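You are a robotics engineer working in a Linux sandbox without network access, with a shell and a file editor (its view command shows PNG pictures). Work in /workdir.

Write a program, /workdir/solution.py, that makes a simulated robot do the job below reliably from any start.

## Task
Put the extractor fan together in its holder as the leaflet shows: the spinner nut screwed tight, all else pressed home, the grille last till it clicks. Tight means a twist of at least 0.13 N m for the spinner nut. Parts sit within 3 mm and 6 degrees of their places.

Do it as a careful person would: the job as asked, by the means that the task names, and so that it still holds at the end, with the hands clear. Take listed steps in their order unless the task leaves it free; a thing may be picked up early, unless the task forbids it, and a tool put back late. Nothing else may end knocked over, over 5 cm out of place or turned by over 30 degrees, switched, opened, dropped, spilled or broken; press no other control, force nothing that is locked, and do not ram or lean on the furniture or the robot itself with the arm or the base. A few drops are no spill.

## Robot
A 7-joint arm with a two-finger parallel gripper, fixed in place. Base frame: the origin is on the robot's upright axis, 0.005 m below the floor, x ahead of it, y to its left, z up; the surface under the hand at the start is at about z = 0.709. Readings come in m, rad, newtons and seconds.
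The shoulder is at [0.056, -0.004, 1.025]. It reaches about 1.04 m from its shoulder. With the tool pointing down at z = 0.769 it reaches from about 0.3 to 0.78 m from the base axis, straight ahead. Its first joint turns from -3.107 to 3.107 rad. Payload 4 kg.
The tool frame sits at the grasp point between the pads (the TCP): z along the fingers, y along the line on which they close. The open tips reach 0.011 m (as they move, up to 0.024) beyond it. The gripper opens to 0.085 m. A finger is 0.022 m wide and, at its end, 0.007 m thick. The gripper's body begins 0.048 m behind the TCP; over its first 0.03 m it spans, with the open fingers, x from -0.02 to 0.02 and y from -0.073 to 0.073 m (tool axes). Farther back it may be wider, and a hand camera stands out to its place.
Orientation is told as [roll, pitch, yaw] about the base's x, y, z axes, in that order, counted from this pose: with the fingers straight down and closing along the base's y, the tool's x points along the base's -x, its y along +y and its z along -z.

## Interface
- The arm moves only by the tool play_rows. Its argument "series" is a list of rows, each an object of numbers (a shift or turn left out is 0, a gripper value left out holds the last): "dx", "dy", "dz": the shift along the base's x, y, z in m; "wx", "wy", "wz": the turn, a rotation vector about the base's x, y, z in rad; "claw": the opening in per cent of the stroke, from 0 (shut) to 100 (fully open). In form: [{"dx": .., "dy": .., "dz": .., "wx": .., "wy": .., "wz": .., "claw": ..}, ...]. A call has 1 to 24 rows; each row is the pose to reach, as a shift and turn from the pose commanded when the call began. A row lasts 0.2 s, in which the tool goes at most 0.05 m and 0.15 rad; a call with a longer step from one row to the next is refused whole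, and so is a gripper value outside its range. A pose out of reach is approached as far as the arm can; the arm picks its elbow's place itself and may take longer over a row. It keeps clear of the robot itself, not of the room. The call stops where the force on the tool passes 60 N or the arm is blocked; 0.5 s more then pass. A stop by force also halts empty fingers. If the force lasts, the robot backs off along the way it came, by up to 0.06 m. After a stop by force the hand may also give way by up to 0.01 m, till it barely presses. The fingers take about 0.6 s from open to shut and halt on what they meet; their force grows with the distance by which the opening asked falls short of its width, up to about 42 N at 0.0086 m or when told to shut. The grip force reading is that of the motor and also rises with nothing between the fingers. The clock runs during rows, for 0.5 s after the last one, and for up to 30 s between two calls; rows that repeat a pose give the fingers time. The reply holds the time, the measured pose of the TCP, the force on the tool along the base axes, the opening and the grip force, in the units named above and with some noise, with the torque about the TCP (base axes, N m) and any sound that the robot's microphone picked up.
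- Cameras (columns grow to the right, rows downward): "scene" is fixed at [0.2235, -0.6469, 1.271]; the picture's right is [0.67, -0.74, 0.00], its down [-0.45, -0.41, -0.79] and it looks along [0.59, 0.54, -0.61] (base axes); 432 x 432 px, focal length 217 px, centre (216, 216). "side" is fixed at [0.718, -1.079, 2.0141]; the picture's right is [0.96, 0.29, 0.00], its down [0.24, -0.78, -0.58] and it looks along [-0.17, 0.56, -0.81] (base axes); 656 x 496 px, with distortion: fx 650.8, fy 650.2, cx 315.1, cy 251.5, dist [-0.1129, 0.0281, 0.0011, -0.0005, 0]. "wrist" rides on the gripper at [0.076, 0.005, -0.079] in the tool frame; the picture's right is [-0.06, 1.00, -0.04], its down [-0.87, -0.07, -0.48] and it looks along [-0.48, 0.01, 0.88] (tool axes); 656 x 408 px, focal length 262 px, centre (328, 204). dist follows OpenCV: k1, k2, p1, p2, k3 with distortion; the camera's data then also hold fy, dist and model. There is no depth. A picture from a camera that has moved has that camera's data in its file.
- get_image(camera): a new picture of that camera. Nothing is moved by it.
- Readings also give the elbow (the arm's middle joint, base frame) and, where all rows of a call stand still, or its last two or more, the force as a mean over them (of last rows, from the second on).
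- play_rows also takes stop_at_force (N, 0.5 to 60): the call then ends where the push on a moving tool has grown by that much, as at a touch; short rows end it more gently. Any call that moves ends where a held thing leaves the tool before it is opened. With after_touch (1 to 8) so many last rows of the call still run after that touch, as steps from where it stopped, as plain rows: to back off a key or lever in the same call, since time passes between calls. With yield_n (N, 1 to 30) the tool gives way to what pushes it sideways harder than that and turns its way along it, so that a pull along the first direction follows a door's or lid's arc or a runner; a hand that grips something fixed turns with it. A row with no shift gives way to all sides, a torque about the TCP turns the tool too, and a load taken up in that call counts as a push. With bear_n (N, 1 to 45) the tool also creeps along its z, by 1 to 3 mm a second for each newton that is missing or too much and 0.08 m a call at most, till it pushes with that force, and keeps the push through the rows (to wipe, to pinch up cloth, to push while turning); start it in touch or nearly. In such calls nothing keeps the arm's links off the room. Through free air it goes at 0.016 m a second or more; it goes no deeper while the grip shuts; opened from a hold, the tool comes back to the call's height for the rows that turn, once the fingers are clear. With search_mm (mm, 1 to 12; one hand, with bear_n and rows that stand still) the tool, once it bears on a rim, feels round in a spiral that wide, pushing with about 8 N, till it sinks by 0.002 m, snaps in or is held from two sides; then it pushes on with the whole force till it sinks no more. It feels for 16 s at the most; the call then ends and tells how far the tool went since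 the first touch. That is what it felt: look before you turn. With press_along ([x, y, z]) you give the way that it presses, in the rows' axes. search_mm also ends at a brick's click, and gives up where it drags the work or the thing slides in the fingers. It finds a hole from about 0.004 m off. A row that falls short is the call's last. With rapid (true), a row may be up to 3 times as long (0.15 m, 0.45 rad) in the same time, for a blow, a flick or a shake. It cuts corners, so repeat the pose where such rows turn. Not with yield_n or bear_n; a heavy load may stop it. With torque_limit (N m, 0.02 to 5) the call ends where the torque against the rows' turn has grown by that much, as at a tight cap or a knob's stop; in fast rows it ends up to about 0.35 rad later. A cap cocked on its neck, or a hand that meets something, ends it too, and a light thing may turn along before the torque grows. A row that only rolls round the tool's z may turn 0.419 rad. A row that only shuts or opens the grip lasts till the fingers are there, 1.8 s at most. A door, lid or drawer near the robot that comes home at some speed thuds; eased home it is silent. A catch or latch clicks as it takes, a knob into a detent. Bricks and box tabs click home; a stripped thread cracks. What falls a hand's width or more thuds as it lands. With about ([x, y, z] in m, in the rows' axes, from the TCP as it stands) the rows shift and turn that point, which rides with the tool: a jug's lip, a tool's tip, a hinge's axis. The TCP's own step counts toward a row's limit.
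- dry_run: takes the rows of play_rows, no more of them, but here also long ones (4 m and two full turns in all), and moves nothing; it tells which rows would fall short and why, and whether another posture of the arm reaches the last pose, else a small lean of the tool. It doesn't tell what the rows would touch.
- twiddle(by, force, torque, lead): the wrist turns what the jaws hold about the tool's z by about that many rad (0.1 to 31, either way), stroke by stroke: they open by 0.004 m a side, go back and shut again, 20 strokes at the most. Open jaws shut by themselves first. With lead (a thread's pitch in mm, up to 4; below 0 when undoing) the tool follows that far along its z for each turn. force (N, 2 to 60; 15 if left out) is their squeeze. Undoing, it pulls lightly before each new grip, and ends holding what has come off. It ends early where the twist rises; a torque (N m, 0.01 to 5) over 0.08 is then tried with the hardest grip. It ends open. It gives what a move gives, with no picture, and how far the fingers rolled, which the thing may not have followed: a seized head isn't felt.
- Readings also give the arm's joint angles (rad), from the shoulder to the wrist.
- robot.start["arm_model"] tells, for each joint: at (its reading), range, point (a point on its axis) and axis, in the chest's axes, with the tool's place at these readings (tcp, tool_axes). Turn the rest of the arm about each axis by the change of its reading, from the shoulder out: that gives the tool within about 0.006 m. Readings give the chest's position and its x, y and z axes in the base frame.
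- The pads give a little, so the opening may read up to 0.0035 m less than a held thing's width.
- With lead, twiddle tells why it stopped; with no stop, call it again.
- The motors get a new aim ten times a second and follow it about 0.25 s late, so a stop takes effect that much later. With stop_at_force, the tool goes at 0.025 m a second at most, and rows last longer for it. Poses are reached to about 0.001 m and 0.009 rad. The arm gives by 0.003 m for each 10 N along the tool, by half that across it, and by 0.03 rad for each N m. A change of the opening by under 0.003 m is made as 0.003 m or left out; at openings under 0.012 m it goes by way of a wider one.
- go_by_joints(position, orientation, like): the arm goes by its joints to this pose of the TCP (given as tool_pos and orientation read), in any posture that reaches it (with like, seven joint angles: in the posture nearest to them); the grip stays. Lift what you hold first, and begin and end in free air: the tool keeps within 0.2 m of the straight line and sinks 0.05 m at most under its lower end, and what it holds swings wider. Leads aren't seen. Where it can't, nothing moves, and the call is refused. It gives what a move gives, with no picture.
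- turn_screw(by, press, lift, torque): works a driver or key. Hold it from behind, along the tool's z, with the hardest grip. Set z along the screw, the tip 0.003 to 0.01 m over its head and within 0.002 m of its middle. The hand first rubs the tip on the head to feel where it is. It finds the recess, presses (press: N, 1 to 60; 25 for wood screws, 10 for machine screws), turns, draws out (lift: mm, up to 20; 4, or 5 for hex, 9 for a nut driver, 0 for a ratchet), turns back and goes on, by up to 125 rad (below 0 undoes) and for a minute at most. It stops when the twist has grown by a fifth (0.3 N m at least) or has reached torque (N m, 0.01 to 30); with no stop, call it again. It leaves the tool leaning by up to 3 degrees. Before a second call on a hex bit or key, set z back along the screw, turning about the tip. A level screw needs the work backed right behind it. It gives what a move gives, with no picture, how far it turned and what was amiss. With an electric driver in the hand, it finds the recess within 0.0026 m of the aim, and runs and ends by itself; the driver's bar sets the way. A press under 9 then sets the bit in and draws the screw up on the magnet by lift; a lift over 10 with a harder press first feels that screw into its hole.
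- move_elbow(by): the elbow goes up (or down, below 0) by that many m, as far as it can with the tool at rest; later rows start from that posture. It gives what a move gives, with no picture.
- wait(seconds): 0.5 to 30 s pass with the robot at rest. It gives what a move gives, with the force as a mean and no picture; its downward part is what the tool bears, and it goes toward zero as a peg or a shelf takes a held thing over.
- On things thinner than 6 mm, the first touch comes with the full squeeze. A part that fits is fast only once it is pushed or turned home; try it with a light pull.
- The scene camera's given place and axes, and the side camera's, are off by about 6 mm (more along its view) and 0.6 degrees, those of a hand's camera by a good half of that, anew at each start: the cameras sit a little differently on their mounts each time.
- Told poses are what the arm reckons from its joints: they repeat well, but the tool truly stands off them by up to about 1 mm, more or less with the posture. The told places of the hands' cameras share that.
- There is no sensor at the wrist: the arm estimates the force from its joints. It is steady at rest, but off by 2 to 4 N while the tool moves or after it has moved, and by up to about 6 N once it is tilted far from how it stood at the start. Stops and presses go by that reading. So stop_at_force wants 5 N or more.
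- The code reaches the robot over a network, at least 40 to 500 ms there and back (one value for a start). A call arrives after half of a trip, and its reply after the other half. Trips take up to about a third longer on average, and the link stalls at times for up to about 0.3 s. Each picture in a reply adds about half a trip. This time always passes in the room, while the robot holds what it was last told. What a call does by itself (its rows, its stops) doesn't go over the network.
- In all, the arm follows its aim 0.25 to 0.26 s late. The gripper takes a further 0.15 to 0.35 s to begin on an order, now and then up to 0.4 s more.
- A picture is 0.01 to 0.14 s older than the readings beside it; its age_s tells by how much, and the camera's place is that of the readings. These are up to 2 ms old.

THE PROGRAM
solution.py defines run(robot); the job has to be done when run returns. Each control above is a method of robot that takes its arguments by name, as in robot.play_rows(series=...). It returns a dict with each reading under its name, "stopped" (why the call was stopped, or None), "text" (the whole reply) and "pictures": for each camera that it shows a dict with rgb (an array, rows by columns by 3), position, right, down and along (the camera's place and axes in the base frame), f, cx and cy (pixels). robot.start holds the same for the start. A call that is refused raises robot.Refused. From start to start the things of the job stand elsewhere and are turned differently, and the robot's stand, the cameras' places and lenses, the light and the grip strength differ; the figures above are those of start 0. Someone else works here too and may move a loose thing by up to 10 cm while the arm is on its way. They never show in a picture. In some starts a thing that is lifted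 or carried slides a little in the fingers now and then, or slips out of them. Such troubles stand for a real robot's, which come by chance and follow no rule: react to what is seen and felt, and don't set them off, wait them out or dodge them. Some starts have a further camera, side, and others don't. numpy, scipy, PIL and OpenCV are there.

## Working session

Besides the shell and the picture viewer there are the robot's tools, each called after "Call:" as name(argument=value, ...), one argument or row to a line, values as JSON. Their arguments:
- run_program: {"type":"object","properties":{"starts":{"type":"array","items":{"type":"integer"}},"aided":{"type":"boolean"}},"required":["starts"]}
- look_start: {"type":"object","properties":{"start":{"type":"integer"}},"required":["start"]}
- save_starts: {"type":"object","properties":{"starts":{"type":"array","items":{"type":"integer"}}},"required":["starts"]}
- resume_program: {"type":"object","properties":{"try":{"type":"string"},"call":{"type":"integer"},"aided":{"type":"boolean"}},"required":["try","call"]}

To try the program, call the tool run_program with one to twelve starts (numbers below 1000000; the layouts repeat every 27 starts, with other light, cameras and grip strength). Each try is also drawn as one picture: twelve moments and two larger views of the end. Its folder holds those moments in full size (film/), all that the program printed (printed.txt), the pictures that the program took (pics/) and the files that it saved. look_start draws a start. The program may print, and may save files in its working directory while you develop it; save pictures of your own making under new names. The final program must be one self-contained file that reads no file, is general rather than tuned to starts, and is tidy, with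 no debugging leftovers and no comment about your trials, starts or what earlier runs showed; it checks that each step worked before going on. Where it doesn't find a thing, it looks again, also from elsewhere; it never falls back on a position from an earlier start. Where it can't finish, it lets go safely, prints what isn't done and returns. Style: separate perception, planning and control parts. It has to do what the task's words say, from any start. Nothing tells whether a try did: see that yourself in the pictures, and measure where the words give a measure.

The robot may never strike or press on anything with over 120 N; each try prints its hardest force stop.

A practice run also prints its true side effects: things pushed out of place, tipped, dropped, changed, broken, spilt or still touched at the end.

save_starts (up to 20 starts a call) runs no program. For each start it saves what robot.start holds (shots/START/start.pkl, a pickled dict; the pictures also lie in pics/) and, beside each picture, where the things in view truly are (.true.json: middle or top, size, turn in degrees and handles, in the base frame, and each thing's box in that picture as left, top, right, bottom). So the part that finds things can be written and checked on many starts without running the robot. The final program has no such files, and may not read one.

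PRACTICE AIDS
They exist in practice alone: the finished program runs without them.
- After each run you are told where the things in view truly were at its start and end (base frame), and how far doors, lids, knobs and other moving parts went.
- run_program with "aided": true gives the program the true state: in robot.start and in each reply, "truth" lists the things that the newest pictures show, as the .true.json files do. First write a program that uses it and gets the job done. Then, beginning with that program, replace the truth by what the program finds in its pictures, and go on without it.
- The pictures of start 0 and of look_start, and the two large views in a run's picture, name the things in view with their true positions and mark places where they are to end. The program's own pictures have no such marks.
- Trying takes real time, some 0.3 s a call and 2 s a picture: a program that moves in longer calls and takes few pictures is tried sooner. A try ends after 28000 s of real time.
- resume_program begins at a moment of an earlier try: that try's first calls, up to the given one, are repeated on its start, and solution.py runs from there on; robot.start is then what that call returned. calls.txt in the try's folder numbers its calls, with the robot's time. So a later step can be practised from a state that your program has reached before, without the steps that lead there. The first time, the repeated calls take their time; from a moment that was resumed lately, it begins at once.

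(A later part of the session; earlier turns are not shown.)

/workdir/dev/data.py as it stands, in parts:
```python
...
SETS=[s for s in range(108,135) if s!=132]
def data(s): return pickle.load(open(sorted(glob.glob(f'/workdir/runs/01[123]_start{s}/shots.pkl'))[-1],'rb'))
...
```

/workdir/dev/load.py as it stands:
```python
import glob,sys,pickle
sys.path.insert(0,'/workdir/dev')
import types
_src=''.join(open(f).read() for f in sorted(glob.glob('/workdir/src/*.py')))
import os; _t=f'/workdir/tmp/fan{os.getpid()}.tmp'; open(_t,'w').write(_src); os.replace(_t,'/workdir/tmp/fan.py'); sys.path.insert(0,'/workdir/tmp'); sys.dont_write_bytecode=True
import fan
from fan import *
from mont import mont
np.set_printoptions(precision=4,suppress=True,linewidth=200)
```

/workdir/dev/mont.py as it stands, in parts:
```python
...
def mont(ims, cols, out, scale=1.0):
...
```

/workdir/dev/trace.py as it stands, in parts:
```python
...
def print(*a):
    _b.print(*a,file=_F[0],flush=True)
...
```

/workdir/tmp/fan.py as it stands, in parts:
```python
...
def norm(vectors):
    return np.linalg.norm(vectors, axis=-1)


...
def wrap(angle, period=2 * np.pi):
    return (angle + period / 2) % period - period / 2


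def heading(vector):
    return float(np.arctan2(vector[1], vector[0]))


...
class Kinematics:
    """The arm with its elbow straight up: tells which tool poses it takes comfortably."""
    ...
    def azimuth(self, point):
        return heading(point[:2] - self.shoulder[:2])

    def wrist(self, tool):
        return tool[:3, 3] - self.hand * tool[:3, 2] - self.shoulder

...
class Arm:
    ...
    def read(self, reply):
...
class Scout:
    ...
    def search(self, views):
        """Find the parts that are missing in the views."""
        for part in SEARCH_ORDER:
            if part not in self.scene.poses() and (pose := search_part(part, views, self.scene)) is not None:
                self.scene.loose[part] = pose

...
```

```bash
cd /workdir && cat runs/021_start116/printed.txt | head -30; cat runs/020_start116/printed.txt | head -40; cat dev/sec.sh dev/sub.py
```

```text
up [3.2, 0.6, 12.2] [-0.2, 0.1, -0.1] [0.0, 0.0, 0.0] [] 
touch [4.1, 0.7, 6.6] [-0.2, -0.3, -0.1] [-2.0, -0.0, 1.0] [] stopped in row 5: th
[-3.1, 0.7, -5.0, 2.2, 9.4, -0.1]
0 [2.2, 0.6, 6.3] [-0.0, -0.3, -0.1] [1.0, -0.0, 6.0] [] 
1 [2.0, 0.6, 6.3] [-0.1, -0.5, -0.1] [3.0, -1.0, 12.0] [] 
2 [1.7, 0.5, 6.2] [-0.0, -0.6, -0.2] [2.0, -2.0, 17.0] [] 
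back [2.9, 0.9, 6.5] [-0.1, 0.0, 0.3] [-0.0, 0.0, 0.0] [] 
up [-0.6, 0.8, 12.0] [-0.1, 0.0, -0.2] [-0.0, 0.0, -1.0] [] 
touch [-0.7, 0.3, 7.5] [-0.1, 0.0, -0.2] [-1.0, -1.0, 1.0] [] stopped in row 5: th
[-3.1, 0.7, -4.9, 2.2, 9.3, -0.1]
0 [-0.9, 0.4, 6.6] [0.1, 0.2, -0.2] [1.0, -1.0, 6.0] [] 
1 [-1.6, 0.4, 5.9] [0.2, 0.1, -0.2] [4.0, -0.0, 10.0] [] 
2 [-1.6, 0.3, 5.5] [0.2, 0.2, -0.1] [7.0, -1.0, 14.0] [] 
3 [-1.6, 0.4, 5.2] [0.2, 0.4, -0.1] [9.0, -2.0, 21.0] [] 
4 [-1.6, -0.1, 3.6] [0.0, 0.4, -0.0] [14.0, -4.0, 22.0] [] 
5 [-1.8, 0.2, 0.2] [0.1, 0.3, 0.1] [15.0, -4.0, 23.0] ['snap'] 
6 [-1.8, 0.2, 0.2] [0.2, 0.2, 0.1] [18.0, -5.0, 27.0] ['snap'] 
back [-1.0, 0.4, 5.7] [0.1, 0.3, 0.2] [-0.0, 1.0, -4.0] ['snap'] 
up [-0.3, 0.1, 15.5] [-0.2, 0.1, -0.1] [-0.0, 0.0, 1.0] [-0.234, 1.012, 0.005, 1.119, 0.0, 1.012, 0.213] []
0 [-0.1, 0.4, 14.0] [-0.2, 0.1, -0.1] [-0.0, 1.0, 1.0] [-0.234, 1.016, 0.003, 1.119, 0.0, 1.009, 0.215] []
1 [0.2, 0.6, 11.6] [-0.2, 0.1, -0.1] [-0.0, 0.0, 0.0] [-0.234, 1.018, 0.003, 1.121, 0.0, 1.005, 0.215] []
2 [0.0, 0.7, 10.1] [-0.2, 0.1, -0.1] [-1.0, -1.0, 1.0] [-0.234, 1.021, 0.003, 1.121, 0.0, 1.002, 0.215] []
3 [0.2, 0.4, 8.2] [-0.2, 0.1, -0.1] [1.0, -1.0, 1.0] [-0.234, 1.023, 0.003, 1.121, 0.0, 0.998, 0.215] []
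4 [-0.5, 0.2, 7.8] [-0.2, 0.1, -0.1] [-2.0, -1.0, 2.0] [-0.234, 1.023, 0.003, 1.122, 0.0, 0.997, 0.215] []
5 [-0.4, 0.2, 7.5] [-0.2, 0.1, -0.1] [-4.0, -2.0, 4.0] [-0.234, 1.025, 0.005, 1.122, 0.0, 0.997, 0.213] []
up [2.0, 0.3, 12.5] [-0.0, -0.3, 0.5] [2.0, -0.0, -1.0] [-0.239, 1.016, 0.0, 1.121, -0.002, 0.998, 0.225] []
0 [2.0, 0.1, 11.1] [-0.0, -0.3, 0.5] [1.0, -0.0, -1.0] [-0.239, 1.018, 0.0, 1.122, -0.002, 0.997, 0.223] []
1 [1.9, 0.1, 8.2] [-0.0, -0.3, 0.3] [-0.0, 1.0, -0.0] [-0.239, 1.023, 0.0, 1.122, -0.002, 0.993, 0.223] []
2 [1.7, 0.2, 6.3] [-0.0, -0.3, 0.5] [1.0, 0.0, 0.0] [-0.239, 1.025, 0.0, 1.124, -0.002, 0.988, 0.223] []
3 [2.1, 0.3, 6.2] [-0.0, -0.5, 0.5] [1.0, -1.0, 3.0] [-0.239, 1.025, -0.002, 1.126, -0.002, 0.983, 0.225] []
4 [2.4, 0.1, 6.2] [-0.0, -0.6, 0.3] [-2.0, 0.0, 6.0] [-0.239, 1.023, -0.002, 1.127, -0.002, 0.981, 0.223] []
5 [2.4, 0.1, 6.1] [-0.0, -0.8, 0.5] [-2.0, 1.0, 7.0] [-0.239, 1.021, -0.002, 1.133, -0.002, 0.974, 0.225] []
0 [3.4, 0.3, 6.1] [-0.0, -1.0, 0.5] [-4.0, 0.0, 11.0] [-0.241, 1.023, -0.003, 1.133, -0.003, 0.97, 0.227] []
1 [4.3, 0.6, 6.1] [0.1, -1.3, 0.5] [-5.0, -1.0, 14.0] [-0.243, 1.021, -0.003, 1.136, -0.003, 0.963, 0.227] []
2 [4.7, 0.5, 6.0] [0.1, -1.4, 0.5] [-7.0, -1.0, 19.0] [-0.243, 1.021, -0.005, 1.136, -0.003, 0.962, 0.229] []
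#!/bin/bash
# sec.sh run from to : trace lines between two call numbers
awk -v a=$2 -v b=$3 '{ if (match($0,/^   \.[0-9]+/)) n=substr($0,5,RLENGTH-4)+0; if (n>=a && n<=b) print }' /workdir/runs/$1*/trace.txt | sed -e "s/'stop_at_force'/saf/; s/'d': //; s/, /,/g; s/\.0\([],]\)/\1/g; s/-0\([],]\)/0\1/g; s/^ *//"
def sub(f,a,b):
    f='/workdir/'+f; s=open(f).read(); assert s.count(a)==1,(f,a[:60],s.count(a)); open(f,'w').write(s.replace(a,b))
def between(f,a,b,new):
    """replace from the start of a up to (not including) b"""
    f='/workdir/'+f; s=open(f).read(); assert s.count(a)==1,(f,a,s.count(a)); i=s.index(a); j=s.index(b,i+1) if b else len(s); open(f,'w').write(s[:i]+new+s[j:])
```

```bash
cd /workdir && cat dev/truth.py; cat dev/mont.py; cat > tmp/h.py <<'EOF'
import sys; sys.path[:0]=['/workdir/dev']
from data import *
H=pickle.load(open('/workdir/tmp/house.pkl','rb'))
for s in SETS:
    h=H[s][0]; D=data(s); K=Kinematics(D['start'])
    print(s,'az%.2f r%.2f dz%.3f yawrel%.2f'%(K.azimuth(h[:3,3]),norm(h[:2,3]-K.shoulder[:2]),D['start']['tool_pos'][2]-h[2,3],wrap(heading(h[:,1])-K.azimuth(h[:3,3]))),end=' | ')
EOF
python3 tmp/h.py; ls runs/018_start113/pics/*wrist.png | head -4
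```

```text
import json,glob,pickle,numpy as np,os
def truth(s):
    T={}
    for k in [j for j in (s%27,s%27+27,s%27+54,s%27+81) if j!=s]+[s]:
        for f in glob.glob(f'/workdir/shots/{k}/pics/*.true.json'):
            for t in json.load(open(f))['things']: T[t['name']]=t
    return T
STARTS=sorted(int(d) for d in os.listdir('/workdir/shots'))
import sys, cv2, numpy as np
def mont(ims, cols, out, scale=1.0):
    h=max(i.shape[0] for i in ims); w=max(i.shape[1] for i in ims)
    rows=(len(ims)+cols-1)//cols
    M=np.zeros((rows*h,cols*w,3),np.uint8)
    for k,i in enumerate(ims):
        if i.ndim==2: i=np.dstack([i]*3)
        M[k//cols*h:k//cols*h+i.shape[0],k%cols*w:k%cols*w+i.shape[1]]=i
    if scale!=1: M=cv2.resize(M,None,fx=scale,fy=scale,interpolation=cv2.INTER_AREA if scale<1 else cv2.INTER_CUBIC)
    cv2.imwrite(out,M)
if __name__=='__main__':
    out,cols,scale=sys.argv[1],int(sys.argv[2]),float(sys.argv[3])
    ims=[]
    for f in sys.argv[4:]:
        i=cv2.imread(f)
        if i is None: continue
        cv2.putText(i,f[-32:],(3,14),0,0.45,(0,255,255),1); ims.append(i)
    mont(ims,cols,out,scale)
108 az-0.28 r0.57 dz0.222 yawrel0.26 | 109 az-0.79 r0.56 dz0.227 yawrel0.11 | 110 az0.34 r0.60 dz0.278 yawrel-0.39 | 111 az-1.06 r0.53 dz0.271 yawrel0.26 | 112 az-0.33 r0.59 dz0.229 yawrel0.22 | 113 az-0.08 r0.46 dz0.194 yawrel0.04 | 114 az-0.31 r0.69 dz0.258 yawrel0.21 | 115 az0.76 r0.54 dz0.254 yawrel0.05 | 116 az-0.14 r0.61 dz0.326 yawrel0.12 | 117 az-0.34 r0.53 dz0.216 yawrel0.26 | 118 az0.32 r0.57 dz0.312 yawrel-0.27 | 119 az-0.88 r0.60 dz0.267 yawrel0.09 | 120 az-0.94 r0.64 dz0.260 yawrel0.17 | 121 az-0.93 r0.58 dz0.230 yawrel0.15 | 122 az-0.34 r0.52 dz0.271 yawrel0.26 | 123 az-1.05 r0.53 dz0.251 yawrel0.20 | 124 az-0.97 r0.55 dz0.313 yawrel0.27 | 125 az-0.29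 r0.57 dz0.250 yawrel0.18 | 126 az-0.93 r0.65 dz0.301 yawrel0.13 | 127 az-0.28 r0.46 dz0.279 yawrel0.17 | 128 az-0.30 r0.48 dz0.247 yawrel0.21 | 129 az-1.22 r0.52 dz0.227 yawrel0.40 | 130 az-0.92 r0.63 dz0.243 yawrel0.13 | 131 az-0.74 r0.48 dz0.282 yawrel-0.13 | 133 az-0.93 r0.58 dz0.241 yawrel0.24 | 134 az-0.27 r0.48 dz0.192 yawrel0.30 | runs/018_start113/pics/000_wrist.png
runs/018_start113/pics/003_wrist.png
runs/018_start113/pics/005_wrist.png
runs/018_start113/pics/008_wrist.png
```

```bash
cd /workdir && cat > tmp/g.py <<'EOF'
import sys; sys.path[:0]=['/workdir/dev']
from data import *
from mont import mont
ims=[]
for s in (110,121):
    D=data(s); ims+=[d['pic']['rgb'][...,::-1] for d in D['shots'] if d['tag']=='front grille'][-1:]
import glob
ims.append(cv2.imread(sorted(glob.glob('/workdir/runs/018_start121/pics/*wrist.png'))[-6]))
ims.append(cv2.imread(sorted(glob.glob('/workdir/runs/018_start120/pics/*wrist.png'))[-3]))
mont(ims,2,'/workdir/tmp/m.png')
EOF
python3 tmp/g.py; python3 dev/rep.py 018_start120
```

```text
018_start120 BAD t618 n291 cpu 198 mot:rrM! imp:rM
       .113 impeller: it left the fingers
       .140 impeller: it left the fingers
       .164 impeller: it is nowhere to be seen
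       .189 impeller: it is nowhere to be seen
       .214 impeller: it is nowhere to be seen
       .239 impeller: it is nowhere to be seen
       .264 impeller: it is nowhere to be seen
       .289 impeller: it is nowhere to be seen
       .291 Stopped, as the impeller could not be fitted. Not fitted: impeller, spinner nut, timer module, terminal block, capacitor, humidity sensor, grille
```

View /workdir/tmp/m.png

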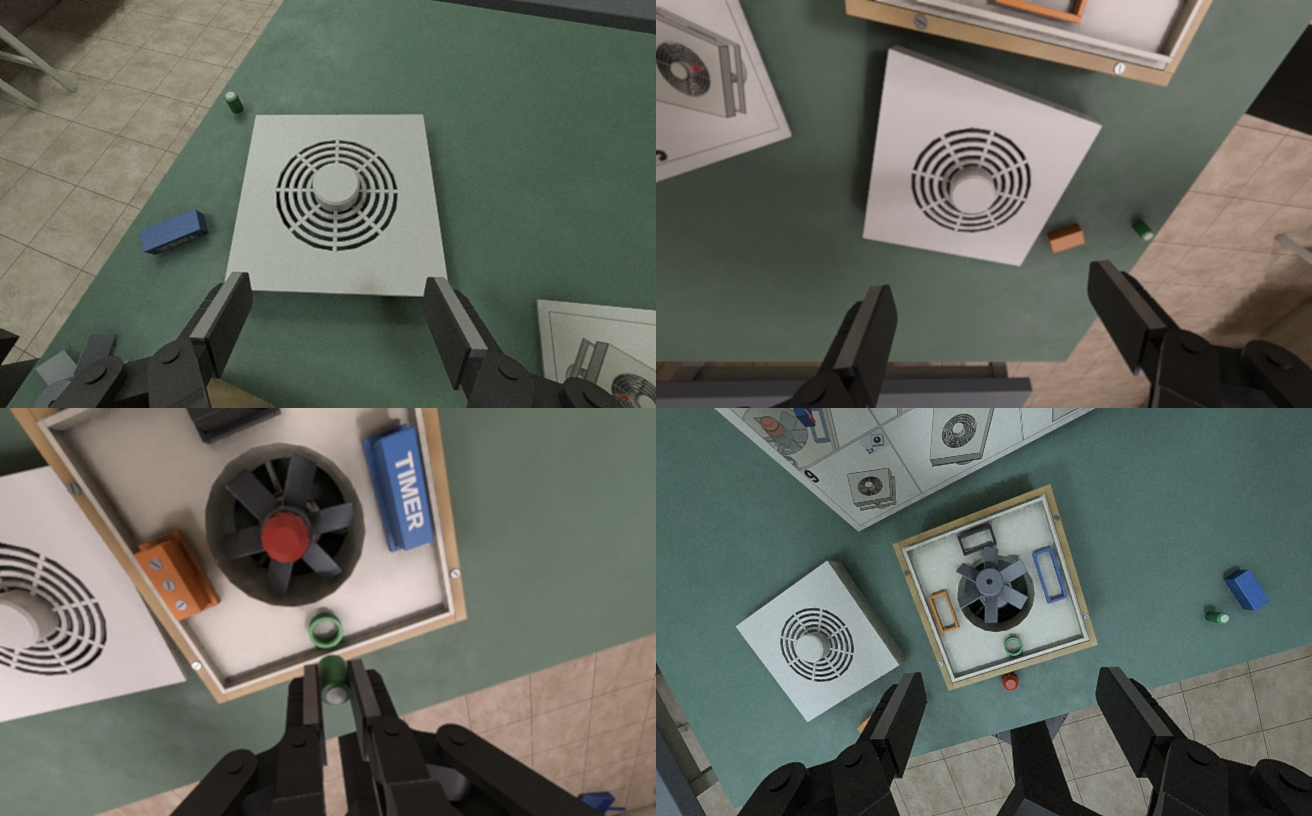

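```bash
cd /workdir && cat > dev/t_top.py <<'EOF'
import sys,re,glob,collections
R=collections.defaultdict(list)
for d in sorted(sum([glob.glob(f'/workdir/runs/{a}*') for a in sys.argv[1:]],[])):
    L=open(d+'/trace.txt').read().split('\n')
    for i,l in enumerate(L):
        if l.startswith(' PRESS'):
            z0=float(l.split()[-1])
            for k in L[i+1:i+14]:
                if "'stop_at_force': 6" in k:
                    R[l.split()[1]].append(round(float(re.search(r' t\d+ \[.*?, ([\d.]+)\]',k)[1])-z0,1)); break
for k,v in R.items(): print(k,v)
EOF
python3 dev/t_top.py 017 018; grep -h -A12 "twid" runs/018_start121/trace.txt | cut -c1-260 | head -14
```

```text
spinner [0.6, 0.3, 0.7, 0.7, 0.5, -0.1, 0.4, 0.5, 0.7, 0.9, 0.3, 1.0, 0.2]
capacitor [0.2, -0.2, 0.5, 0.3, -0.2, 0.1, -0.1, 0.3, 0.5, -0.2, 0.5, -0.1]
humidity [0.3, -0.1, 4.0, 0.4, 0.3, -0.1, 7.1, 0.1, 0.3, -0.1, 0.5, 0.0]
impeller [1.4]
timer [7.2]
   .116 twid {'by': 25, 'force': 20, 'torque': 0.2, 'lead': 1.25} t312 [409.5, -465.3, 811.5] [0.01, -0.01, -1.05] F [-0.0, 1.0, 1.0] g35.5  rolled: 15.708
   .117 twid {'by': 25, 'force': 20, 'torque': 0.2, 'lead': 1.25} t382 [409.8, -464.6, 808.7] [-0.01, 0.0, -1.07] F [-1.0, 1.0, -1.0] g35.9  rolled: 15.708
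   .118 twid {'by': 25, 'force': 20, 'torque': 0.2, 'lead': 1.25} t405 [410.9, -465.8, 808.9] [0.0, -0.01, 2.11] F [-1.0, 1.0, 2.0] g35.9 the twist at the wrist rose to the torque asked for rolled: 0.716
   .119 play {'d': [-0.4, -0.9, -1.3]} t406 [410.1, -466.4, 808.1] [-0.0, 0.0, 2.11] F [-1.0, 2.0, 0.0] g35.9 
   .120 play {'d': [0.0, 0.0, 0.0]} t408 [410.8, -466.5, 807.6] [-0.0, 0.0, 2.11] F [0.0, 2.0, 0.0] g23.3 
   .121 play {'torque_limit': 0.45, 'd': [0.0, 0.0, 0.0]} t409 [410.9, -466.5, 807.6] [-0.0, 0.0, 2.06] F [0.0, 1.0, -1.0] g23.3 row 4: the torque grew by the amount asked
   .122 play {'d': [0.0, 0.0, 0.0]} t410 [410.9, -466.5, 807.6] [-0.0, 0.0, 2.06] F [-0.0, 1.0, -1.0] g30.0 
   .123 play {'d': [0.0, 0.0, 40.9]} t412 [410.6, -466.7, 848.5] [-0.0, 0.0, 2.06] F [-0.0, 2.0, -1.0] g30.0 
 PRESS spinner nut tcp expected 822.7
   .124 play {'d': [0.0, 0.0, 0.0]} t413 [410.6, -466.7, 848.8] [-0.0, 0.0, 2.06] F [-0.0, 2.0, -1.0] g0.0 
   .125 go_b  t414 [409.9, -466.2, 848.6] [-0.0, -0.0, 2.1] F [0.0, 2.0, -1.0] g0.0 
   .126 play {'d': [0.3, -0.3, -13.9]} t416 [410.6, -466.1, 834.4] [0.0, 0.0, 2.11] F [-2.0, 2.0, 1.0] g0.0 
   .127 play {'stop_at_force': 6, 'd': [-0.0, -0.0, -20.0]} t418 [410.6, -466.7, 823.7] [0.0, 0.0, 2.11] F [-2.0, 2.0, 2.0] g0.0 row 9: F
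   .128 play {'d': [0.0, 0.0, 24.8]} t419 [410.8, -466.3, 848.8] [0.0, 0.0, 2.11] F [-0.0, 0.0, -2.0] g0.0 
```

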